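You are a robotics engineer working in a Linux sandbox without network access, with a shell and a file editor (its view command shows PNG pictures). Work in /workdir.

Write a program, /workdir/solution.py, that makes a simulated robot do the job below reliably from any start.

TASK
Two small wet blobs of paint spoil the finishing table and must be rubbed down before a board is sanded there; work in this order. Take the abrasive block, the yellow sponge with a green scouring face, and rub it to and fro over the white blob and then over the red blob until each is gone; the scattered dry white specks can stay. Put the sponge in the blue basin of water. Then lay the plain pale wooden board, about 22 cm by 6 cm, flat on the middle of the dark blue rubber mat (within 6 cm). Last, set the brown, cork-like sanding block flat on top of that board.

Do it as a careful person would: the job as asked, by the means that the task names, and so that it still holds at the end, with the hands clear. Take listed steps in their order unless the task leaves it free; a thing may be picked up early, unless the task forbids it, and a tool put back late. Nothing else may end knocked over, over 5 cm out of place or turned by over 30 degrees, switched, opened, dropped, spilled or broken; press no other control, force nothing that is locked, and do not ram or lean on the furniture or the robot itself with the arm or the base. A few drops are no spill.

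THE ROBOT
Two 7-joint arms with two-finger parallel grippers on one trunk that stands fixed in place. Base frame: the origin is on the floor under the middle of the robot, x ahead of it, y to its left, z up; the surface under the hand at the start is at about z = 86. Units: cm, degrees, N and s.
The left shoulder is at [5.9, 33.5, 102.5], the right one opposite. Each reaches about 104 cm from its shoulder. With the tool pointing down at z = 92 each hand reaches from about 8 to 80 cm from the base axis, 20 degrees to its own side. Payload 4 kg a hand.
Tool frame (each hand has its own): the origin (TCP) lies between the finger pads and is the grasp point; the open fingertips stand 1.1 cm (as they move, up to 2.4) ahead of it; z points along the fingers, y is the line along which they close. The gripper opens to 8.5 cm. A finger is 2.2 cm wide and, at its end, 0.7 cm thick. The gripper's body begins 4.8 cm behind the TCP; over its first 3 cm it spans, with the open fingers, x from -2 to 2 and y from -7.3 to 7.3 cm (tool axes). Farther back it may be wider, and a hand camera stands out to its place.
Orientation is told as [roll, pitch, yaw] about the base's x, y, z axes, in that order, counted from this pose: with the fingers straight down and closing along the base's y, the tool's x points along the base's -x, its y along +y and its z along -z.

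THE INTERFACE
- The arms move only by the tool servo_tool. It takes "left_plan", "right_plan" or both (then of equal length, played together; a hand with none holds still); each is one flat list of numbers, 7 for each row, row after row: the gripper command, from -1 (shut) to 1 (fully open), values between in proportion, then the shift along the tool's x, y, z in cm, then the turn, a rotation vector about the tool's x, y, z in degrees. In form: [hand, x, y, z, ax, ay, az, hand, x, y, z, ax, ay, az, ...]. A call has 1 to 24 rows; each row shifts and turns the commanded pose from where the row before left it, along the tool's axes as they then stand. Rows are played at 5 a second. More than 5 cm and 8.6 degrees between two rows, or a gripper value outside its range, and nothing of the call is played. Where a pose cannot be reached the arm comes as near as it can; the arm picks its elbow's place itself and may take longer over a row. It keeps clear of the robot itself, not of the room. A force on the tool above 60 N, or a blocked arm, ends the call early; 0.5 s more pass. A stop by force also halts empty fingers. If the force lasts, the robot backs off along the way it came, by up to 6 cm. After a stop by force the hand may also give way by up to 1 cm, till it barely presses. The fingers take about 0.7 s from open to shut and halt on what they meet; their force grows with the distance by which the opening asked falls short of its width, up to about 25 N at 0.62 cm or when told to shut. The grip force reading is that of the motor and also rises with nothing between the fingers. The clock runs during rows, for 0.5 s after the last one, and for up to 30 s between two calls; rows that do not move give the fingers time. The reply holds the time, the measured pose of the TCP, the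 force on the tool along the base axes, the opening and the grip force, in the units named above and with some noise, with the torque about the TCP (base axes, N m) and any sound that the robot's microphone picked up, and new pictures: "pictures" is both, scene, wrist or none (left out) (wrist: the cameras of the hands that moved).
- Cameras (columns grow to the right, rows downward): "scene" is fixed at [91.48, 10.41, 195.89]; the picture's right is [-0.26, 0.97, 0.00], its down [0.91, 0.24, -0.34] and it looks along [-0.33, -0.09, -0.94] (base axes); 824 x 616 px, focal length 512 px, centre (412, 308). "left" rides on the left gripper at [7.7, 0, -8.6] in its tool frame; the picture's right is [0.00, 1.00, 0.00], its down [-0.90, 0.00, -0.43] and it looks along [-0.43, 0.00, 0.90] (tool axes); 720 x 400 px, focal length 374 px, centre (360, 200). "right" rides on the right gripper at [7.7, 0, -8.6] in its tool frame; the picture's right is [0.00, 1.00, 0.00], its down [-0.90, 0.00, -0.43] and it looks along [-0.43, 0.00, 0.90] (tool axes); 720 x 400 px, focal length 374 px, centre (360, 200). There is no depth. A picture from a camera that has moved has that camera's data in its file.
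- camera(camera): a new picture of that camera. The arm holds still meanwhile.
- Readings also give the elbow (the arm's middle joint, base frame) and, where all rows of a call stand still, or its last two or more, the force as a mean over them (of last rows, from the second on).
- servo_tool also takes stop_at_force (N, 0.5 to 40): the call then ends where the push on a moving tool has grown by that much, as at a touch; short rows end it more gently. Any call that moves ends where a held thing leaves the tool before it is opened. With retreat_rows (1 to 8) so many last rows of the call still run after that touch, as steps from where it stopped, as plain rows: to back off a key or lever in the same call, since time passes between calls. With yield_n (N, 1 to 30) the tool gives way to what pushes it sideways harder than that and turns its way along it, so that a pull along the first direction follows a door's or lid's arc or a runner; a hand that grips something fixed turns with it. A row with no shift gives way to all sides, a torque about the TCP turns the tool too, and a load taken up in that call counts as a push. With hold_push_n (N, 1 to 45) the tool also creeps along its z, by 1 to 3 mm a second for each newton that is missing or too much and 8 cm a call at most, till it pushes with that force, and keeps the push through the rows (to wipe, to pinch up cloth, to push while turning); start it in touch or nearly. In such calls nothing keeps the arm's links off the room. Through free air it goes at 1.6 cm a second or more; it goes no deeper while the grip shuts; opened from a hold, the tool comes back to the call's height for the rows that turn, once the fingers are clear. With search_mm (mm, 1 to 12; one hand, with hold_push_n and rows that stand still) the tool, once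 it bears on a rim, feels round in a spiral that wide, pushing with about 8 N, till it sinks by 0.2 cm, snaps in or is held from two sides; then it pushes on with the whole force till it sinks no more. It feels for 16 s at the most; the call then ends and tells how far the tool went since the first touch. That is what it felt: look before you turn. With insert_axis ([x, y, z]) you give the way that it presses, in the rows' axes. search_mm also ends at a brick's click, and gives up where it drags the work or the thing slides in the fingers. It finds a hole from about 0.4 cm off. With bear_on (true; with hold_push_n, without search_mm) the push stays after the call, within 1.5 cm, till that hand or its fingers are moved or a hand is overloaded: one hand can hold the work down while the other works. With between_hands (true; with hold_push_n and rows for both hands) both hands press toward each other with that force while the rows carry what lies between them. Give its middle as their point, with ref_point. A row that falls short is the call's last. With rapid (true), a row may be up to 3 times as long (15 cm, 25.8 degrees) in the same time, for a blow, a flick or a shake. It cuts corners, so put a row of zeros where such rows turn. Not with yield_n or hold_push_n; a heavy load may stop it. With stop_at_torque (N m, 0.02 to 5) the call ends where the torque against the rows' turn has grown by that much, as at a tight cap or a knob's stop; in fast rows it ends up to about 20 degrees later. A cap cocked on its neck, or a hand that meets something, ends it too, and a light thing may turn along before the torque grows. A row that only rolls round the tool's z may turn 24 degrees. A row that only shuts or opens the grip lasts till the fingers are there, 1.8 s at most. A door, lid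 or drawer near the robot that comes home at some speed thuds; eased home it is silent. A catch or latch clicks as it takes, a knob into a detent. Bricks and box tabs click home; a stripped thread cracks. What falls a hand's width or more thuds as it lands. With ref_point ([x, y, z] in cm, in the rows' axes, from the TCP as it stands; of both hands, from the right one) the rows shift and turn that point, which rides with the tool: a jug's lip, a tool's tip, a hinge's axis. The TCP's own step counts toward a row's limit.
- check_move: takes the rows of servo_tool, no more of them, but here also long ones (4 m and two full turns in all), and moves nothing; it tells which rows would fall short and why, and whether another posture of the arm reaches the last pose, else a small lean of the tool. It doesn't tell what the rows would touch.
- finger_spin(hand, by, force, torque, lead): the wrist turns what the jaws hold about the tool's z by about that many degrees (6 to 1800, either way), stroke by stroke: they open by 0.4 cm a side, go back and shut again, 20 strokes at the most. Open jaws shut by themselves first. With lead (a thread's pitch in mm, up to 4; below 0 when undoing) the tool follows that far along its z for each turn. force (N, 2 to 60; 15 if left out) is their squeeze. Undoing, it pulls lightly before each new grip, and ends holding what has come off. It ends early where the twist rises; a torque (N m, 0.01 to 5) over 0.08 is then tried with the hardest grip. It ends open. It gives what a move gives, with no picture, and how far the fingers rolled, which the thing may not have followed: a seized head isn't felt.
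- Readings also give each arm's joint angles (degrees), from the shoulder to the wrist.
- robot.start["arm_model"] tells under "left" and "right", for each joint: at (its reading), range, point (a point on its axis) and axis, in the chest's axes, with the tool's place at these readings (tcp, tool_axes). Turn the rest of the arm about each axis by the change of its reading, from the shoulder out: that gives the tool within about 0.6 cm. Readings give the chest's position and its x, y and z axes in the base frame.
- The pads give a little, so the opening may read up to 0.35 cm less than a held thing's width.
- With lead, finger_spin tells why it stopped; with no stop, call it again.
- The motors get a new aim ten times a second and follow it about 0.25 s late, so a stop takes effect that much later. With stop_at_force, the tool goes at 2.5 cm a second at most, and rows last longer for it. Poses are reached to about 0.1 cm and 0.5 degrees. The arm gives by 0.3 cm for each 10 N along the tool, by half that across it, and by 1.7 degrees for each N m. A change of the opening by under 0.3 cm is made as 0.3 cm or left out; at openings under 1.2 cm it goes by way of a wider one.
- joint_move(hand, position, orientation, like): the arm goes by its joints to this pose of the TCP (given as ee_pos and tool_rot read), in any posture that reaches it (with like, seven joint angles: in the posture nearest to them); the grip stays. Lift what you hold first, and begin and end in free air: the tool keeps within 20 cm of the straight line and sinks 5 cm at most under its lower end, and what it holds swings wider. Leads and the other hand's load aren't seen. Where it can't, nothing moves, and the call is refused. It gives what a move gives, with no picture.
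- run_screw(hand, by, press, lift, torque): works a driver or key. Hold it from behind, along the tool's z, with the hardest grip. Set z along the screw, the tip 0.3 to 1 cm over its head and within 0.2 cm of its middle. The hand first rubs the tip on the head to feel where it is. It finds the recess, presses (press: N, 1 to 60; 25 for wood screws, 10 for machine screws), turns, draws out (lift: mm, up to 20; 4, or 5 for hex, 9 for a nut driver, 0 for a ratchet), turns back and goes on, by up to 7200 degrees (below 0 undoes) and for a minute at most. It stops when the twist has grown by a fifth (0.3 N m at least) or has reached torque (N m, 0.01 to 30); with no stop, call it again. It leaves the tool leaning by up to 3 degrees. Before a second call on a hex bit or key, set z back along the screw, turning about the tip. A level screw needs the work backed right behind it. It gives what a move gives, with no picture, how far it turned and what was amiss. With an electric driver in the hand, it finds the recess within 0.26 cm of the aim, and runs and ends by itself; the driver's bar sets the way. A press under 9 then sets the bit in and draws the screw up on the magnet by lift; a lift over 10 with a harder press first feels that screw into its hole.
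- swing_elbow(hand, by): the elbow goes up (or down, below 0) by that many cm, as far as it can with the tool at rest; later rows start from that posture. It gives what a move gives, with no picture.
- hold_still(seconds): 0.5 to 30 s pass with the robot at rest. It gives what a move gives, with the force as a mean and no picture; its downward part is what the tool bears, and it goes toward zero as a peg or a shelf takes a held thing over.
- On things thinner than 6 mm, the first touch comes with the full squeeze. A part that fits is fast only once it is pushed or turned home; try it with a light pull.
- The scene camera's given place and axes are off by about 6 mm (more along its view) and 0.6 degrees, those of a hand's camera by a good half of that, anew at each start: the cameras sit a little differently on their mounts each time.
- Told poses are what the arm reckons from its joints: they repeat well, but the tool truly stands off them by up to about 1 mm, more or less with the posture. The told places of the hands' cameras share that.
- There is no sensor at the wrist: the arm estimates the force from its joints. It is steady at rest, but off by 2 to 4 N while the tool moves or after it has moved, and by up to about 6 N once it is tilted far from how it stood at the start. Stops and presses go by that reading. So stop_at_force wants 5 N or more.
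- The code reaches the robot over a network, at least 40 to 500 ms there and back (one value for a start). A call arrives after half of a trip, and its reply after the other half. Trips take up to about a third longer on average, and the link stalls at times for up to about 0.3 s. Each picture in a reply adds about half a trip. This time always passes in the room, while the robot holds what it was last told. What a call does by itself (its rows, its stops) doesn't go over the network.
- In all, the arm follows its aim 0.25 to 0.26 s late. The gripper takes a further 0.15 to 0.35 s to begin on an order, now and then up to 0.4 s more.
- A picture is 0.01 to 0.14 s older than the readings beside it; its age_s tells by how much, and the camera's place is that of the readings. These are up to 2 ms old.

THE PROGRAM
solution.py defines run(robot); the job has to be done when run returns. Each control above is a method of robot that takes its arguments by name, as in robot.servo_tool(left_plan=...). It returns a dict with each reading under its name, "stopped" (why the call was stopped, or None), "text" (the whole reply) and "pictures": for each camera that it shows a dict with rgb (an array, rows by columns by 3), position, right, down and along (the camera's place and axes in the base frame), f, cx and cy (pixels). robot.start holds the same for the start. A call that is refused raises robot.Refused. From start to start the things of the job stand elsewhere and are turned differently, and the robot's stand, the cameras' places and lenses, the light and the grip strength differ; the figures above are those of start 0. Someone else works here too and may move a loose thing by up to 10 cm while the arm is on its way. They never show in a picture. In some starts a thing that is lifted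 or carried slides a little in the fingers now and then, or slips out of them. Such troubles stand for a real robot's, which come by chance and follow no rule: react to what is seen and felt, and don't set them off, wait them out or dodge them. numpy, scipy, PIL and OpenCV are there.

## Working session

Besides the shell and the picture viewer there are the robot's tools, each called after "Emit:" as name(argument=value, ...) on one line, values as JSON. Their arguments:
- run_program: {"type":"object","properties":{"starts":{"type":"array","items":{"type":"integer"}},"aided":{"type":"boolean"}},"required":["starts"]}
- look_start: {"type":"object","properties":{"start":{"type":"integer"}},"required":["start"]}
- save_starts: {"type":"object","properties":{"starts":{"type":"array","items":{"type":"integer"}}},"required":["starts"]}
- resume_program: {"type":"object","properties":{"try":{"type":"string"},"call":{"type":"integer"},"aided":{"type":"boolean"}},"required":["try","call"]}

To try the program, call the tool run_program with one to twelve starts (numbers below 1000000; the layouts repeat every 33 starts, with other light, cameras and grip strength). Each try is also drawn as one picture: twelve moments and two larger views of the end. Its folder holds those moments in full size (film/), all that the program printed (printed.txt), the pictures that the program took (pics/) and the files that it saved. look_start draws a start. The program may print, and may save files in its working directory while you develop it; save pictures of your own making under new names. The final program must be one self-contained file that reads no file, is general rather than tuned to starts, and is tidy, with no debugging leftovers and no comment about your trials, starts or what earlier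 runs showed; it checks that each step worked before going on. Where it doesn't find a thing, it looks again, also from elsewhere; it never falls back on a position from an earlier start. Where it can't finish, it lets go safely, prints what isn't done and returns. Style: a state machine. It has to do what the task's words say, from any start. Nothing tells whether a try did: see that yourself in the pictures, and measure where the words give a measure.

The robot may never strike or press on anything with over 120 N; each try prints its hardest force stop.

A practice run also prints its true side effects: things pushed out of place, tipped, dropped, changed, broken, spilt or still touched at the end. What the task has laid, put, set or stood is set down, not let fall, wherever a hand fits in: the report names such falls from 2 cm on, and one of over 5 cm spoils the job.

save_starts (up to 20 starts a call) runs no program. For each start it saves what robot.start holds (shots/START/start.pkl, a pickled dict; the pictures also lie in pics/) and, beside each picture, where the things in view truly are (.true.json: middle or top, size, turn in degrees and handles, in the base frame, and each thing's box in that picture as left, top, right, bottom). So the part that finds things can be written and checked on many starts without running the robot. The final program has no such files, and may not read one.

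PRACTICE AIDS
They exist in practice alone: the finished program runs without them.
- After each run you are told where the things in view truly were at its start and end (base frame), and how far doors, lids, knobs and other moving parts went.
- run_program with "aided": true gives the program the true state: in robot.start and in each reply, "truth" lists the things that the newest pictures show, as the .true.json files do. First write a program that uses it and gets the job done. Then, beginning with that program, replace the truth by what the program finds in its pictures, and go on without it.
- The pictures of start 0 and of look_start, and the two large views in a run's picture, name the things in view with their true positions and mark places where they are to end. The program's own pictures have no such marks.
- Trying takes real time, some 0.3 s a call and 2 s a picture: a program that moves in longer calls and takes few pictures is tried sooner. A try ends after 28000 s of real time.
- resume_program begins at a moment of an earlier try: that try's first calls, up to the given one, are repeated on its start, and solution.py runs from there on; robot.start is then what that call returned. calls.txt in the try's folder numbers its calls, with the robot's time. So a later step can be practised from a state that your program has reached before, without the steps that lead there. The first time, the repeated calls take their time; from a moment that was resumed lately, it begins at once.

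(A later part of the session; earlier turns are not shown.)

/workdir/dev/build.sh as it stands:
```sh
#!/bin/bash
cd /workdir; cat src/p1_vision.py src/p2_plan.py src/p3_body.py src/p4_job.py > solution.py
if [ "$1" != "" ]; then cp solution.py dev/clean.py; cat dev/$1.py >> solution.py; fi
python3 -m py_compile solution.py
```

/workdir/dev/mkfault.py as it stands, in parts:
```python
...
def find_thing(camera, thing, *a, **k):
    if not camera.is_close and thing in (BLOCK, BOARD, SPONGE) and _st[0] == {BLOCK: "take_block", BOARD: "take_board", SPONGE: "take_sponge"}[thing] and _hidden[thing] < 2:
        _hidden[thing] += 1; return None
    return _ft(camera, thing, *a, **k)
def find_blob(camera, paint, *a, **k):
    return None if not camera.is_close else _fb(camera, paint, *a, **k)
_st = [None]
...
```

Emit:
run_program(starts=[31,61])

```text
start 31: the program ran to its end; ended at 399 s after 144 calls; force stops 0; side effects: none; picture: runs/016_start31/film.png
truly, at the start (base frame, cm): grout sponge middle [33.9, 11.5, 87.6]; water basin middle [62.9, 31.6, 90.0], turned -27.0 degrees; maple offcut middle [57.9, -34.7, 86.9], turned 69.0 degrees; sanding mat middle [87.9, -11.7, 86.2], turned 95.0 degrees; sanding block middle [35.6, -8.5, 87.5], turned -67.0 degrees; tack cloth middle [31.8, 34.6, 86.3], its own corners [[39.0, 43.6, 86.4], [23.4, 41.9, 86.3], [24.8, 26.2, 86.3], [40.4, 27.9, 86.4]], 100% lying open; caulking gun trigger middle [37.5, -35.4, 87.8], turned to -0.0 degrees (shut 0.0, open 20.0)
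truly, at the end (base frame, cm): grout sponge middle [63.0, 32.6, 88.0]; water basin middle [62.9, 31.6, 90.0], turned -27.0 degrees; maple offcut middle [88.5, -12.9, 87.3], turned 23.0 degrees; sanding mat middle [87.9, -11.7, 86.2], turned 95.0 degrees; sanding block middle [88.4, -12.8, 89.8], turned -157.0 degrees; caulking gun middle [36.3, -41.3, 88.1], turned 10.0 degrees; caulking gun trigger middle [37.5, -35.4, 87.8], turned to -0.0 degrees (shut 0.0, open 20.0); tack cloth middle [31.8, 34.6, 86.3], its own corners [[39.0, 43.6, 86.4], [23.4, 41.9, 86.3], [24.8, 26.2, 86.3], [40.4, 27.9, 86.4]], 100% lying open; nozzle cap middle [34.9, -64.9, 88.8], turned 10.0 degrees
truly, parts that move: caulking gun trigger turns from 0 (shut) to 20 (open) degrees: -0 at the start, -0 to -0 on the way, -0 at the end; plinth frame turns from -1 (shut) to 1 (open) degrees: -1 at the start, -1 to -1 on the way, -1 at the end
search white blob -> [46.1 10. ]
search red blob -> [50.2 -3. ]
The job is done.

start 61: the program ran to its end; ended at 446 s after 195 calls; force stops 0; side effects: none; picture: runs/016_start61/film.png
truly, at the start (base frame, cm): grout sponge middle [82.5, -20.6, 87.6]; water basin middle [64.2, -33.5, 90.0], turned -4.0 degrees; maple offcut middle [73.0, 17.0, 86.9], turned 0.0 degrees; sanding mat middle [38.2, 23.5, 86.2], turned 176.0 degrees; sanding block middle [90.9, -2.8, 87.5], turned -169.0 degrees; short brass bar pull middle [32.8, -26.5, 86.9], turned -3.0 degrees; pull tray middle [35.0, -28.0, 88.0], turned 0.0 degrees; short black bar pull middle [32.9, -31.4, 86.9], turned 1.0 degrees; short nickel bar pull middle [32.8, -36.0, 86.9], turned -1.0 degrees; spray bottle middle [30.0, 50.0, 99.5], turned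 0.0 degrees; leveling leg screw middle [35.0, -51.0, 91.1], turned to -360.0 degrees (shut -432.0, open 432.0)
truly, at the end (base frame, cm): grout sponge middle [64.7, -33.2, 88.0]; water basin middle [64.2, -33.5, 90.0], turned -4.0 degrees; maple offcut middle [36.9, 22.7, 87.3], turned 60.0 degrees; sanding mat middle [38.2, 23.5, 86.2], turned 176.0 degrees; sanding block middle [36.9, 22.7, 89.8], turned -120.0 degrees; spray bottle middle [30.0, 50.0, 99.5], turned 0.0 degrees; short nickel bar pull middle [32.8, -36.0, 86.9], turned -1.0 degrees; plinth frame middle [55.0, -57.0, 95.9], turned to -1.0 degrees (shut -1.0, open 1.0); short black bar pull middle [32.9, -31.4, 86.9], turned 1.0 degrees; pull tray middle [35.0, -28.0, 88.0], turned 0.0 degrees; short brass bar pull middle [32.8, -26.5, 86.9], turned -3.0 degrees
truly, parts that move: leveling leg screw turns from -432 (shut) to 432 (open) degrees: -360 at the start, -360 to -360 on the way, -360 at the end; plinth frame turns from -1 (shut) to 1 (open) degrees: -1 at the start, -1 to -1 on the way, -1 at the end; caulking gun trigger turns from 0 (shut) to 20 (open) degrees: -0 at the start, -0 to -0 on the way, -0 at the end
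search white blob -> [79.  -9.8]
search red blob -> [75.   3.2]
The job is done.
```

```bash
cd /workdir && sed -i 's/_hidden\[thing\] < 2/_hidden[thing] < 3/; s/return None if not camera.is_close else _fb(camera, paint, \*a, \*\*k)/return _fb(camera, paint, *a, **k)/' dev/mkfault.py && python3 dev/mkfault.py search && dev/build.sh fault
```

```text
(no output)
```

Emit:
run_program(starts=[32,47])

```text
start 32: the program ran to its end; ended at 616 s after 220 calls; force stops 0; side effects: none; picture: runs/017_start32/film.png
truly, at the start (base frame, cm): grout sponge middle [26.7, 4.3, 87.6]; water basin middle [56.6, 30.0, 90.0], turned -87.0 degrees; maple offcut middle [59.0, -28.9, 86.9], turned 102.0 degrees; sanding mat middle [87.5, -13.1, 86.2], turned -96.0 degrees; sanding block middle [26.4, -14.5, 87.5], turned -166.0 degrees; tack cloth middle [31.8, 29.6, 86.3], its own corners [[39.0, 38.6, 86.4], [23.4, 36.9, 86.3], [24.8, 21.2, 86.3], [40.4, 22.9, 86.4]], 100% lying open; caulking gun trigger middle [37.5, -40.4, 87.8], turned to -0.0 degrees (shut 0.0, open 20.0); caulking gun middle [36.3, -46.3, 88.1], turned 10.0 degrees
truly, at the end (base frame, cm): grout sponge middle [56.8, 30.0, 88.0]; water basin middle [56.6, 30.0, 90.0], turned -87.0 degrees; maple offcut middle [86.2, -12.6, 87.3], turned 147.0 degrees; sanding mat middle [87.5, -13.1, 86.2], turned -96.0 degrees; sanding block middle [86.7, -13.0, 89.8], turned -33.0 degrees; caulking gun middle [36.3, -46.5, 88.1], turned 8.0 degrees; caulking gun trigger middle [37.6, -40.6, 87.8], turned to -0.0 degrees (shut 0.0, open 20.0); tack cloth middle [31.8, 29.6, 86.3], its own corners [[39.0, 38.6, 86.4], [23.4, 36.9, 86.3], [24.8, 21.2, 86.3], [40.4, 22.9,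 86.4]], 100% lying open; nozzle cap middle [34.2, -70.1, 88.8], turned 8.0 degrees
truly, parts that move: caulking gun trigger turns from 0 (shut) to 20 (open) degrees: -0 at the start, -0 to -0 on the way, -0 at the end; plinth frame turns from -1 (shut) to 1 (open) degrees: -1 at the start, -1 to -1 on the way, -1 at the end
search sponge -> [26.8  3.3 15.1]
search board -> [ 22.2 -31.4  78.3]
  trouble: the board is not to be seen where it was
  trouble: a finger met something above the table
  trouble: the board is not to be seen where it was
  trouble: the board has been moved
search sanding block -> [ 25.9 -15.5  14.5]
  trouble: the sanding block has left the hand
The job is done.

start 47: the program ran to its end; ended at 572 s after 209 calls; force stops 0; side effects: none; picture: runs/017_start47/film.png
truly, at the start (base frame, cm): grout sponge middle [36.6, 5.4, 87.6]; water basin middle [61.3, 28.0, 90.0], turned 154.0 degrees; maple offcut middle [71.4, -30.9, 86.9], turned -102.0 degrees; sanding mat middle [98.3, -12.1, 86.2], turned -95.0 degrees; sanding block middle [34.6, -13.0, 87.5], turned -136.0 degrees; caulking gun trigger middle [42.5, -40.4, 87.8], turned to -0.0 degrees (shut 0.0, open 20.0); tack cloth middle [36.8, 29.6, 86.3], its own corners [[44.0, 38.5, 86.4], [28.4, 36.8, 86.3], [29.8, 21.2, 86.3], [45.4, 22.9, 86.4]], 100% lying open; caulking gun middle [41.3, -46.3, 88.1], turned 10.0 degrees
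truly, at the end (base frame, cm): grout sponge middle [60.6, 27.3, 88.0]; water basin middle [61.3, 28.0, 90.0], turned 154.0 degrees; maple offcut middle [98.4, -11.9, 87.3], turned -177.0 degrees; sanding mat middle [98.3, -12.1, 86.2], turned -95.0 degrees; sanding block middle [98.3, -11.5, 89.8], turned -178.0 degrees; caulking gun middle [41.3, -46.3, 88.1], turned 10.0 degrees; caulking gun trigger middle [42.5, -40.4, 87.8], turned to -0.0 degrees (shut 0.0, open 20.0); tack cloth middle [36.8, 29.6, 86.3], its own corners [[44.0, 38.5, 86.4], [28.4, 36.8, 86.3], [29.8, 21.2, 86.3], [45.4, 22.9, 86.4]], 100% lying open; nozzle cap middle [39.9, -69.9, 88.8], turned 10.0 degrees
truly, parts that move: caulking gun trigger turns from 0 (shut) to 20 (open) degrees: -0 at the start, -0 to -0 on the way, -0 at the end; plinth frame turns from -1 (shut) to 1 (open) degrees: -1 at the start, -1 to -1 on the way, -1 at the end
search sponge -> [ 36.5   5.7 140.7]
search board -> [ 62.5  53.9 173.2]
  trouble: the board has been moved
search sanding block -> [ 34.5 -12.6  43.9]
The job is done.
```

```bash
cd /workdir && python3 dev/mkfault.py back && dev/build.sh fault
```

```text
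(no output)
```

Emit:
run_program(starts=[33])

```text
start 33: the program ran to its end; ended at 1238 s after 454 calls; force stops 0; side effects: none; picture: runs/018_start33/film.png
truly, at the start (base frame, cm): grout sponge middle [37.1, 2.9, 87.6]; water basin middle [63.9, 28.3, 90.0], turned -4.0 degrees; maple offcut middle [59.8, -21.8, 86.9], turned -120.0 degrees; sanding mat middle [87.0, -11.5, 86.2], turned 102.0 degrees; sanding block middle [34.2, -7.4, 87.5], turned 0.0 degrees; caulking gun trigger middle [37.5, -30.4, 87.8], turned to -0.0 degrees (shut 0.0, open 20.0); caulking gun middle [36.3, -36.3, 88.1], turned 10.0 degrees; tack cloth middle [31.8, 39.6, 86.3], its own corners [[39.0, 48.6, 86.4], [23.4, 46.9, 86.3], [24.8, 31.2, 86.3], [40.4, 32.9, 86.4]], 100% lying open
truly, at the end (base frame, cm): grout sponge middle [43.2, 17.0, 87.6]; water basin middle [63.9, 28.3, 90.0], turned -4.0 degrees; maple offcut middle [59.8, -21.8, 86.9], turned -120.0 degrees; sanding mat middle [87.0, -11.5, 86.2], turned 102.0 degrees; sanding block middle [34.2, -7.4, 87.5], turned 0.0 degrees; caulking gun middle [36.3, -36.3, 88.1], turned 10.0 degrees; tack cloth middle [31.8, 39.6, 86.3], its own corners [[39.0, 48.6, 86.4], [23.4, 46.9, 86.3], [24.8, 31.2, 86.3], [40.4, 32.9, 86.4]], 100% lying open; nozzle cap middle [34.9, -59.9, 88.8], turned 10.0 degrees; caulking gun trigger middle [37.5, -30.4, 87.8], turned to -0.0 degrees (shut 0.0, open 20.0)
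truly, parts that move: caulking gun trigger turns from 0 (shut) to 20 (open) degrees: -0 at the start, -0 to -0 on the way, -0 at the end; plinth frame turns from -1 (shut) to 1 (open) degrees: -1 at the start, -1 to -1 on the way, -1 at the end; spray bottle trigger turns from 0 (shut) to 20 (open) degrees: -0 at the start, -0 to -0 on the way, -0 at the end; leveling leg screw turns from -432 (shut) to 432 (open) degrees: -360 at the start, -360 to -360 on the way, -360 at the end
  trouble: the sponge has left the hand
  trouble: fault at sponge
  trouble: fault at sponge
  trouble: the sponge is not to be seen where it was
  trouble: the sponge is not to be seen where it was
  trouble: the sponge has been moved
  trouble: no arm reaches
  trouble: the sponge has been moved
  trouble: the sponge has been moved
  trouble: the sponge is not to be seen
  trouble: the sponge has been moved
Not done: put the sponge in the basin; lay the board on the mat; set the sanding block on the board
```

```bash
cd /workdir && python3 dev/mkfault.py beside && dev/build.sh fault
```

```text
(no output)
```

Emit:
run_program(starts=[34,57])

```text
start 34: the program ran to its end; ended at 470 s after 189 calls; force stops 0; side effects: none; picture: runs/019_start34/film.png
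truly, at the start (base frame, cm): grout sponge middle [26.1, 16.8, 87.6]; water basin middle [66.5, 18.4, 90.0], turned 176.0 degrees; maple offcut middle [52.0, -22.0, 86.9], turned 180.0 degrees; sanding mat middle [86.5, -23.6, 86.2], turned 111.0 degrees; sanding block middle [25.9, -12.1, 87.5], turned 142.0 degrees; tack cloth middle [31.8, 29.6, 86.3], its own corners [[39.0, 38.6, 86.4], [23.4, 36.9, 86.3], [24.8, 21.2, 86.3], [40.4, 22.9, 86.4]], 100% lying open; caulking gun trigger middle [37.5, -40.4, 87.8], turned to -0.0 degrees (shut 0.0, open 20.0)
truly, at the end (base frame, cm): grout sponge middle [65.6, 19.3, 88.0]; water basin middle [66.5, 18.4, 90.0], turned 176.0 degrees; maple offcut middle [86.2, -23.3, 87.3], turned -165.0 degrees; sanding mat middle [86.5, -23.6, 86.2], turned 111.0 degrees; sanding block middle [86.6, -22.2, 89.8], turned 15.0 degrees; caulking gun middle [36.3, -46.3, 88.1], turned 10.0 degrees; caulking gun trigger middle [37.5, -40.4, 87.8], turned to -0.0 degrees (shut 0.0, open 20.0); tack cloth middle [31.8, 29.6, 86.3], its own corners [[39.0, 38.6, 86.4], [23.4, 36.9, 86.3], [24.8, 21.2, 86.3], [40.4, 22.9, 86.4]], 100% lying open; nozzle cap middle [34.9, -69.9, 88.8], turned 10.0 degrees
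truly, parts that move: caulking gun trigger turns from 0 (shut) to 20 (open) degrees: -0 at the start, -0 to -0 on the way, -0 at the end; plinth frame turns from -1 (shut) to 1 (open) degrees: -1 at the start, -1 to -1 on the way, -1 at the end
  trouble: the sanding block has left the hand
  trouble: the sanding block has left the hand
The job is done.

start 57: the program ran to its end; ended at 575 s after 251 calls; force stops 0; side effects: none; picture: runs/019_start57/film.png
truly, at the start (base frame, cm): grout sponge middle [30.0, 5.1, 87.6]; water basin middle [63.2, 23.3, 90.0], turned -121.0 degrees; maple offcut middle [69.7, -8.3, 86.9], turned 84.0 degrees; sanding mat middle [96.1, -22.6, 86.2], turned 81.0 degrees; sanding block middle [35.5, -11.0, 87.5], turned -81.0 degrees; tack cloth middle [36.8, 24.6, 86.3], its own corners [[44.0, 33.5, 86.4], [28.4, 31.8, 86.3], [29.8, 16.2, 86.3], [45.4, 17.9, 86.4]], 100% lying open; caulking gun trigger middle [42.5, -45.4, 87.8], turned to -0.0 degrees (shut 0.0, open 20.0)
truly, at the end (base frame, cm): grout sponge middle [62.8, 22.9, 88.0]; water basin middle [63.2, 23.3, 90.0], turned -121.0 degrees; maple offcut middle [96.7, -22.8, 87.3], turned 24.0 degrees; sanding mat middle [96.1, -22.6, 86.2], turned 81.0 degrees; sanding block middle [96.7, -22.2, 89.8], turned -170.0 degrees; caulking gun middle [41.3, -51.3, 88.1], turned 10.0 degrees; caulking gun trigger middle [42.5, -45.4, 87.8], turned to -0.0 degrees (shut 0.0, open 20.0); tack cloth middle [36.8, 24.6, 86.3], its own corners [[44.0, 33.5, 86.4], [28.4, 31.8, 86.3], [29.8, 16.2, 86.3], [45.4, 17.9, 86.4]], 100% lying open
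truly, parts that move: caulking gun trigger turns from 0 (shut) to 20 (open) degrees: -0 at the start, -0 to -0 on the way, -0 at the end; plinth frame turns from -1 (shut) to 1 (open) degrees: -1 at the start, -1 to -1 on the way, -1 at the end; leveling leg screw turns from -432 (shut) to 432 (open) degrees: -360 at the start, -360 to -360 on the way, -360 at the end
  trouble: the sanding block has left the hand
  trouble: the sanding block has left the hand
  trouble: the mat is not to be seen
The job is done.
```

```bash
cd /workdir && wc -l src/*.py dev/*.py && cat dev/build.sh && cat src/p1_vision.py
```

```text
   418 src/p1_vision.py
   287 src/p2_plan.py
   192 src/p3_body.py
   662 src/p4_job.py
    38 dev/base.py
    27 dev/c1.py
  1559 dev/clean.py
    54 dev/dbg.py
    54 dev/e1.py
    41 dev/e2.py
    31 dev/e3.py
    29 dev/e4.py
    11 dev/ed.py
    68 dev/fault.py
    42 dev/k1.py
    54 dev/mkfault.py
    14 dev/mont.py
    13 dev/paintcheck.py
     9 dev/pic.py
    43 dev/plan1.py
    19 dev/plan2.py
    20 dev/replay.py
    13 dev/showlook.py
    20 dev/t1.py
    15 dev/t10.py
    11 dev/t11.py
    10 dev/t12.py
    15 dev/t2.py
    22 dev/t3.py
     9 dev/t4.py
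    12 dev/t5.py
    10 dev/t6.py
    11 dev/t7.py
    16 dev/t7b.py
    12 dev/t8.py
    12 dev/t9.py
    12 dev/tab.py
  1607 dev/v015_dbg.py
    19 dev/v1.py
    13 dev/v2.py
    10 dev/v3.py
    13 dev/v4.py
    21 dev/x1.py
    12 dev/x2.py
  5580 total
#!/bin/bash
cd /workdir; cat src/p1_vision.py src/p2_plan.py src/p3_body.py src/p4_job.py > solution.py
if [ "$1" != "" ]; then cp solution.py dev/clean.py; cat dev/$1.py >> solution.py; fi
python3 -m py_compile solution.py
"""Rub two paint blobs away with a sponge, put the sponge in the basin, lay a board on the
mat and set a sanding block on the board.  Units: cm, degrees, N, in the base frame.

A *place* is (x, y, yaw) of a thing that lies flat.  A tool *pose* is (x, y, z, heading, tilt):
the hand camera's side faces `heading`, and the fingers lean that way by `tilt`.
"""
from collections import Counter, namedtuple
from functools import partial

import cv2
import numpy as np
from scipy.spatial.transform import Rotation

TABLE = 86.0
HANDS = ("left", "right")
WORK_AREA = (12.0, 122.0, -70.0, 70.0)
TABLE_COLOUR = np.array([4.93, 0.25, -0.31])


class Trouble(Exception):
    """A step did not work; the state machine decides what follows."""


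def wrap(angle, period=360.0):
    return (angle + period / 2) % period - period / 2


def axes(yaw):
    """Unit vectors along and across a direction on the table."""
    c, s = np.cos(np.radians(yaw)), np.sin(np.radians(yaw))
    return np.stack([c, s], -1), np.stack([-s, c], -1)


def spread(place, local):
    """Points given along and across one or many places, as table points."""
    place = np.asarray(place, float)[..., None, :]
    along, across = axes(place[..., 2])
    return place[..., :2] + local[:, :1] * along + local[:, 1:2] * across


def lattice(*values):
    return np.stack(np.meshgrid(*values, indexing="ij"), -1).reshape(-1, len(values))


def at_height(xy, z):
    xy = np.asarray(xy, float)
    return np.concatenate([xy, np.broadcast_to(z, xy.shape[:-1])[..., None]], -1)


def distance(a, b):
    return float(np.hypot(a[0] - b[0], a[1] - b[1]))


def square(middle, half):
    return middle[0] - half, middle[0] + half, middle[1] - half, middle[1] + half


def ramp(value, zero, one):
    return np.clip((value - zero) / (one - zero), 0, 1)


# ---------------------------------------------------------------- seeing

class Camera:
    """One picture, and the part of it that the robot and its load leave free."""

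    def __init__(self, picture):
        self.rgb = np.asarray(picture["rgb"], np.float32)
        self.position = np.asarray(picture["position"], float)
        self.frame = np.array([picture["right"], picture["down"], picture["along"]], float)
        self.focal = picture["f"]
        self.centre = np.array([picture["cx"], picture["cy"]], float) - 0.5
        self.free = np.ones(self.rgb.shape[:2], np.uint8)
        self.tone = np.zeros(3, np.float32)
        self.is_close = self.position[2] < TABLE + 60

    def project(self, points):
        local = (points - self.position) @ self.frame.T
        return self.centre + self.focal * local[..., :2] / np.maximum(local[..., 2:], 0.5)

    def hide(self, points):
        hull = cv2.convexHull(np.round(self.project(points)).astype(np.int32))
        cv2.fillConvexPoly(self.free, hull, 0)

    def top_view(self, area, z, cell):
        return TopView(self, area, z, cell)

    def balance(self, reference=None):
        """Evens out brightness and colour cast by the bare table, as a reference view shows it if given."""
        view = self.top_view((22, 105, -50, 50), TABLE, 0.5)
        bare, wanted = view.seen & view.brown(0.1), TABLE_COLOUR
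        if reference is not None:
            bare &= reference.seen & reference.brown()
            wanted = reference.colours()[bare]
        if bare.sum() > 300:
            change = np.median(wanted - view.colours()[bare], axis=0)
            self.tone = self.tone + change.astype(np.float32)
        return self.top_view((22, 105, -50, 50), TABLE, 0.5)


class TopView:
    """A picture redrawn from straight above on the level z, in logarithmic colour."""

    def __init__(self, camera, area, z, cell):
        self.origin, self.cell = np.array([area[0], area[2]]), cell
        self.eye = camera.position - [0, 0, z]
        xs, ys = np.arange(area[0], area[1], cell), np.arange(area[2], area[3], cell)
        self.xy = lattice(xs, ys).reshape(len(xs), len(ys), 2)
        pixels = camera.project(at_height(self.xy, z)).astype(np.float32)
        self.seen = cv2.remap(camera.free, pixels, None, cv2.INTER_NEAREST) > 0
        rgb = cv2.remap(camera.rgb, pixels, None, cv2.INTER_LINEAR, borderMode=cv2.BORDER_REPLICATE)
        red, green, blue = cv2.split(np.log(rgb + 4))
        self.light, self.red, self.blue = np.array([green, red - green, blue - green]) + camera.tone[:, None, None]

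    def colours(self):
        return np.stack([self.light, self.red, self.blue], -1)

    def smooth(self, image, sigma):
        return cv2.GaussianBlur(image.astype(np.float32), (0, 0), sigma / self.cell)

    def sample(self, image, xy):
        """The image's values at table points; zero outside the view."""
        index = ((xy - self.origin) / self.cell)[..., ::-1].astype(np.float32)
        flat = index.reshape(-1, 2)
        padded = np.concatenate([flat, np.zeros((-len(flat) % 1024, 2), np.float32)])
        values = cv2.remap(image.astype(np.float32), padded.reshape(-1, 1024, 2), None, cv2.INTER_LINEAR)
        return values.reshape(len(padded), -1)[:len(flat)].reshape(index.shape[:-1] + image.shape[2:])

    def disc(self, radius):
        size = 2 * max(1, round(radius / self.cell)) + 1
        return cv2.getStructuringElement(cv2.MORPH_ELLIPSE, (size, size))

    def background(self, image, size):
        """The local median of an image, over what is in view."""
        typical = np.median(image[self.seen]) if self.seen.any() else 0.0
        coded = np.clip(np.where(self.seen, image - typical, 0) * 120 + 128.5, 0, 255).astype(np.uint8)
        return (cv2.medianBlur(coded, 2 * round(size / self.cell / 2) + 1) - 128.0) / 120 + typical

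    def brown(self, slack=0.0):
        """Where the colour is that of the table top, lit or shaded."""
        red, blue = self.smooth(self.red, 0.2), self.smooth(self.blue, 0.2)
        return (abs(red - 0.235) < 0.145 + slack) & (abs(blue + 0.3) < 0.18 + slack) & (red + blue > -0.2)


# Each look gives two images: how much a point is like the thing, and a measure that drops
# by about one across the thing's outline.

def green_look(view):
    like = ramp(view.red, 0.0, -0.3) * ramp(view.blue, -0.1, -0.25)
    return like, like


def yellow_look(view):
    like = ramp(view.blue, -0.5, -0.75) * ramp(view.red, 0.36, 0.28) * ramp(view.red, -0.1, 0.0)
    return like, like


def basin_look(view):
    like = ramp(view.blue - view.red, 0.15, 0.4) * ramp(view.blue, 0.05, 0.2)
    return view.smooth(ramp(view.blue - view.red, 0.05, 0.25), 1.0), like


def mat_look(view):
    tint = view.blue - view.red
    like = ramp(tint, -0.25, -0.08) * ramp(tint, 0.45, 0.3) * ramp(view.red, -0.25, -0.15)
    like *= ramp(view.light, 5.1, 4.9) * ramp(view.light, 3.5, 3.9)
    return like, like


def grain(view):
    fine = np.abs(view.light - view.smooth(view.light, 0.35))
    return cv2.medianBlur(view.smooth(fine, 0.2), 5)


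def board_look(view):
    red, blue = view.smooth(view.red, 0.15), view.smooth(view.blue, 0.15)
    pale = ramp(red, 0.04, 0.09) * ramp(red, 0.36, 0.29) * ramp(red + blue, -0.24, -0.17)
    pale *= ramp(blue, -0.08, -0.14)
    return pale * ramp(view.light, 4.5, 4.85), (view.light + view.blue * 0.5 * pale) / 0.14 - 3 * (1 - pale)


def cork_look(view):
    red, blue = view.smooth(view.red, 0.25), view.smooth(view.blue, 0.25)
    tan = ramp(red - blue, 0.5, 0.64) * ramp(red, 0.52, 0.42) * ramp(red, 0.12, 0.2)
    return tan * ramp(grain(view), 0.018, 0.04), np.clip(view.red - view.blue, 0.3, 0.9) / 0.2


Thing = namedtuple("Thing", "name length width height corner looks")
SPONGE = Thing("sponge", 9.4, 6.3, 3.2, 0.8, (green_look, yellow_look))
BASIN = Thing("basin", 22.2, 22.2, 8.1, 11.1, (basin_look,))
BOARD = Thing("board", 22.0, 6.4, 1.9, 0.0, (board_look,))
MAT = Thing("mat", 42.0, 24.0, 0.4, 0.0, (mat_look,))
BLOCK = Thing("sanding block", 11.0, 6.2, 3.0, 0.0, (cork_look,))
SIDES_LIKE_TOP = (cork_look, yellow_look)


def gap_to(thing, place, xy):
    """Signed distance of table points from the thing's outline."""
    along, across = axes(place[2])
    offset = xy - np.asarray(place[:2])
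    u = np.abs(offset @ along) - thing.length / 2 + thing.corner
    v = np.abs(offset @ across) - thing.width / 2 + thing.corner
    return np.hypot(np.maximum(u, 0), np.maximum(v, 0)) + np.minimum(np.maximum(u, v), 0) - thing.corner


def is_round(thing):
    return 2 * thing.corner >= thing.width


def box_corners(thing, place, base, margin=0.0):
    signs = lattice([-1, 1], [-1, 1])
    xy = spread(place, signs * [thing.length / 2 + margin, thing.width / 2 + margin])
    return np.concatenate([at_height(xy, base - margin), at_height(xy, base + thing.height + margin)])


def outline(thing, count):
    """Points of the outline and their outward normals, `count` on each of four sides."""
    if is_round(thing):
        normals = axes((np.arange(4 * count) + 0.5) * 90 / count - 45)[0]
        return normals * thing.corner, normals
    half = np.array([thing.length, thing.width]) / 2
    normals = np.repeat([[1.0, 0], [0, 1], [-1, 0], [0, -1]], count, axis=0)
    slide = np.tile(np.linspace(-1, 1, count), 4)[:, None] * np.abs(normals[:, ::-1])
    return normals * half + slide * (half - thing.corner - 0.5), normals


class OutlineFit:
    """Fits a thing's known top face to a top view."""

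    def __init__(self, view, thing, look):
        self.view, self.thing = view, thing
        self.like, self.measure = look(view)
        self.depth = thing.height if look in SIDES_LIKE_TOP else 0.0
        self.inner = lattice(np.linspace(-0.36, 0.36, 6) * thing.length,
                             np.linspace(-0.3, 0.3, 3) * thing.width)

    def mean_seen(self, values, seen):
        return (values * seen).sum(-1) / np.maximum(seen.sum(-1), 1)

    def fill(self, places):
        points = spread(places, self.inner)
        seen = self.view.sample(self.view.seen, points) > 0.99
        enough = seen.mean(-1) > (0.1 if is_round(self.thing) else 0.3)
        return self.mean_seen(self.view.sample(self.like, points), seen) * enough

    def contrast(self, places, reach, count):
        """Contrast across each of the four sides, and the share of each that is in view."""
        view = self.view
        points, normals = outline(self.thing, count)
        edge = spread(places, points)
        outward = spread(places, points + reach * normals) - edge
        to_foot = (view.eye[:2] - edge) * self.depth / (view.eye[2] + self.depth)
        edge += to_foot * ((to_foot * outward).sum(-1, keepdims=True) > 0)
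        inside, outside = edge - outward, edge + outward
        measure = view.smooth(self.measure, reach / 2)
        drop = np.tanh(1.5 * (view.sample(measure, inside) - view.sample(measure, outside)))
        seen = np.minimum(view.sample(view.seen, inside), view.sample(view.seen, outside)) > 0.99
        drop, seen = drop.reshape(-1, 4, count), seen.reshape(-1, 4, count)
        return self.mean_seen(drop, seen), seen.mean(-1)

    def quality(self, places, reach, count=7):
        drop, seen = self.contrast(places, reach, count)
        counted = seen > 0.25
        fixed = counted.sum(-1) >= (2 if is_round(self.thing) else 3)
        weakest = np.where(counted, drop, 1).min(-1)
        score = (0.65 * self.mean_seen(drop, counted) + 0.35 * weakest) * (0.7 + 0.3 * seen.mean(-1))
        return score * fixed * ramp(self.fill(places), 0.25, 0.7)

    def sharpen(self, place, step):
        """Climbs to the place at which the outline is sharpest."""
        lever = np.degrees(2 / self.thing.length)
        moves = lattice(*[np.arange(-2, 3) / 2] * 3) * [1, 1, lever]
        while step > self.view.cell / 4:
            places = place + moves * step
            drop, seen = self.contrast(places, max(step, 1.5 * self.view.cell), 16)
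            place = places[np.argmax((drop * np.minimum(seen, 0.5)).sum(-1))]
            step *= 0.6
        return place

    def best(self, near=None, within=np.inf):
        """The best place, anywhere or near a given one, and its quality."""
        view, thing = self.view, self.thing
        step = min(thing.width / 7, 2.0)
        stride = max(1, round(step / view.cell))
        core = view.smooth(self.like * view.seen + 0.5 * ~view.seen, thing.width / 5)
        centres = view.xy[::stride, ::stride][core[::stride, ::stride] > 0.4]
        if near is not None:
            centres = centres[np.linalg.norm(centres - near[:2], axis=1) < within]
        if not len(centres):
            return None, 0.0
        turns = 1 if is_round(thing) else int(1.1 * thing.length / step) + 4
        found = []
        for yaw in np.arange(turns) * 180 / turns:
            places = at_height(centres, yaw)
            score = self.quality(places, step)
            found.append((score.max(), places[score.argmax()]))
        found.sort(key=lambda entry: -entry[0])
        places = np.array([self.sharpen(place, step) for _, place in found[:3]])
        score = self.quality(places, max(0.6, step / 2), 12)
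        return places[score.argmax()], float(score.max())


def find_thing(camera, thing, near=None, within=14.0, base=TABLE, least=0.42):
    """The thing's place in a picture, anywhere or about a given place; None if it is not seen."""
    area, cell = WORK_AREA, 0.25
    if near is not None:
        area, cell = square(near, within + thing.length / 2 + 2), 0.15
    view = camera.top_view(area, base + thing.height, cell if thing.width < 10 else 0.4)
    for look in thing.looks:
        place, quality = OutlineFit(view, thing, look).best(near, within)
        if quality > least:
            return place
    return None


def crisp_edges(colours, seen):
    """How crisp a step lies between the columns of an image, from 0 to 1; and where that is known."""
    across = np.array([[0.3, 0, 0, -0.5, -0.5, 0, 0.5, 0.5, 0, 0, -0.3]], np.float32)
    step = np.linalg.norm(cv2.blur(cv2.filter2D(colours, -1, across), (1, 15)), axis=-1)
    return step / (step + 0.025), cv2.erode(seen.astype(np.uint8), np.ones((15, 11), np.uint8))


def trace_edges(camera, thing, near, base):
    """The place of a plain thing close to an expected one, by its straight edges; shadows are too soft to count."""
    cell, play = 0.1, 25
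    half = np.round(np.array([thing.length, thing.width]) / 2 / cell).astype(int)
    view = camera.top_view(square(near, thing.length / 2 + 5), base + thing.height, cell)
    ticks = [np.arange(-size, size + 1) * cell for size in half + play + 8]
    middle = np.s_[half[0] + 8:-half[0] - 8, half[1] + 8:-half[1] - 8]
    offsets = lattice(*ticks).reshape(len(ticks[0]), -1, 2)[middle]
    best, best_score = None, 0.0
    for yaw in near[2] + np.arange(-8, 8.1, 0.5):
        points = spread([*near[:2], yaw], lattice(*ticks)).reshape(len(ticks[0]), -1, 2)
        colours, seen = view.sample(view.colours(), points), view.sample(view.seen, points) > 0.99
        sides = []
        for axis, turned in enumerate((lambda image: image, lambda image: image.swapaxes(0, 1).copy())):
            crisp, known = crisp_edges(turned(colours), turned(seen))
            evidence = cv2.blur((crisp - 0.52) * known, (1, 2 * half[axis] - 9))
            evidence = (evidence + 3 * cv2.dilate(evidence, np.ones((1, 3 + 4 * axis), np.uint8))) / 4
            sides += [turned(np.roll(evidence, way * half[1 - axis], 1))[middle] for way in (-1, 1)]
        score = 2 * (sides[0] + sides[1]) + sides[2] + sides[3] - 0.04 * np.linalg.norm(offsets, axis=-1)
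        score *= (np.minimum(sides[0], sides[1]) > 0.08) & (np.minimum(sides[2], sides[3]) > -0.04)
        at = np.unravel_index(score.argmax(), score.shape)
        if score[at] > best_score:
            best, best_score = np.array([*spread([*near[:2], yaw], offsets[at][None])[0], yaw]), score[at]
    return best


def white_paint(view, size):
    """Where the table is whiter than it is within `size` round about."""
    tint = view.red - view.blue
    paler = view.background(tint, size) - tint
    brighter = view.light - view.background(view.light, size)
    return view.seen & (paler > 0.15) & (brighter > 0.0) & (paler + brighter > 0.27) & (tint > -0.15)


def red_paint(view, size):
    """Where the table is redder than it is within `size` round about."""
    redder = view.red - view.background(view.red, size)
    bluer = view.blue - view.background(view.blue, size)
    return view.seen & (redder > 0.17) & (redder + 2 * bluer > 0.15)


PAINTS = {"white": white_paint, "red": red_paint}


def find_blob(camera, paint, near=None, within=5.0):
    """The middle of a wet blob: a plump patch of paint, alone on bare table."""
    area, cell = (WORK_AREA, 0.2) if near is None else (square(near, within + 10), 0.1)
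    view = camera.top_view(area, TABLE, cell)
    mask = cv2.morphologyEx(paint(view, 14).astype(np.uint8), cv2.MORPH_CLOSE, view.disc(0.2))
    labels = cv2.connectedComponents(cv2.morphologyEx(mask, cv2.MORPH_OPEN, view.disc(0.2)))[1]
    bare = view.brown() & (mask == 0)
    best, best_score = None, 0.4
    for contour in cv2.findContours(mask, cv2.RETR_EXTERNAL, cv2.CHAIN_APPROX_SIMPLE)[0]:
        hull = cv2.convexHull(contour)
        narrow, wide = sorted(np.array(cv2.minAreaRect(hull)[1]) * cell + cell)
        if narrow < 2.0 or wide > 8.0:
            continue
        patch = cv2.fillConvexPoly(np.zeros_like(mask), hull, 1)
        middle = view.xy[patch > 0].mean(0)
        rim, ring, round_about = (cv2.dilate(patch, view.disc(r)) > 0 for r in (0.6, 2.2, 5.0))
        if near is not None and distance(middle, near) > within or not view.seen[rim].all():
            continue
        specks = np.count_nonzero(np.unique(labels[round_about & ~rim]))
        score = (bare[ring & ~rim & view.seen].mean() ** 4 * ramp(narrow, 1.9, 3.2)
                 * ramp(narrow / wide, 0.3, 0.55) / (1 + 0.3 * specks))
        if paint is white_paint:
            tint = np.median((view.red - view.blue)[patch > 0])
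            score *= ramp(mask[patch > 0].mean(), 0.6, 0.88) * ramp(tint, 0.38, 0.26)
        if score > best_score:
            best, best_score = middle, score
    return best


def paint_left(camera, paint, middle):
    """Table points about `middle` that carry the paint; None if the spot is hidden."""
    view = camera.top_view(square(middle, 13), TABLE, 0.07)
    radius = np.linalg.norm(view.xy - middle, axis=-1)
    if view.seen[radius < 3].mean() < 0.9:
        return None
    mask = paint(view, 9)
    solid = cv2.blur(mask.astype(np.float32), (3, 3)) > 0.4
    return view.xy[mask & solid & (radius < 11)]


def blob_and_specks(camera, paint, near=None):
    """A blob's middle, and the points of its colour that lie well outside it; None if it is not seen."""
    middle = find_blob(camera, paint, near)
    points = None if middle is None else paint_left(camera, paint, middle)
    return None if points is None else (middle, points[np.linalg.norm(points - middle, axis=1) > 4.5])


def sponge_in_basin(camera, basin):
    view = camera.top_view(square(basin, 11), TABLE + 4, 0.25)
    inside = view.seen & (gap_to(BASIN, basin, view.xy) < -2.5)
    sponge = (view.smooth(view.blue, 0.3) < -0.1) & (view.smooth(view.red, 0.3) < 0.2)
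    return (inside & sponge).sum() * view.cell ** 2 > 15
```

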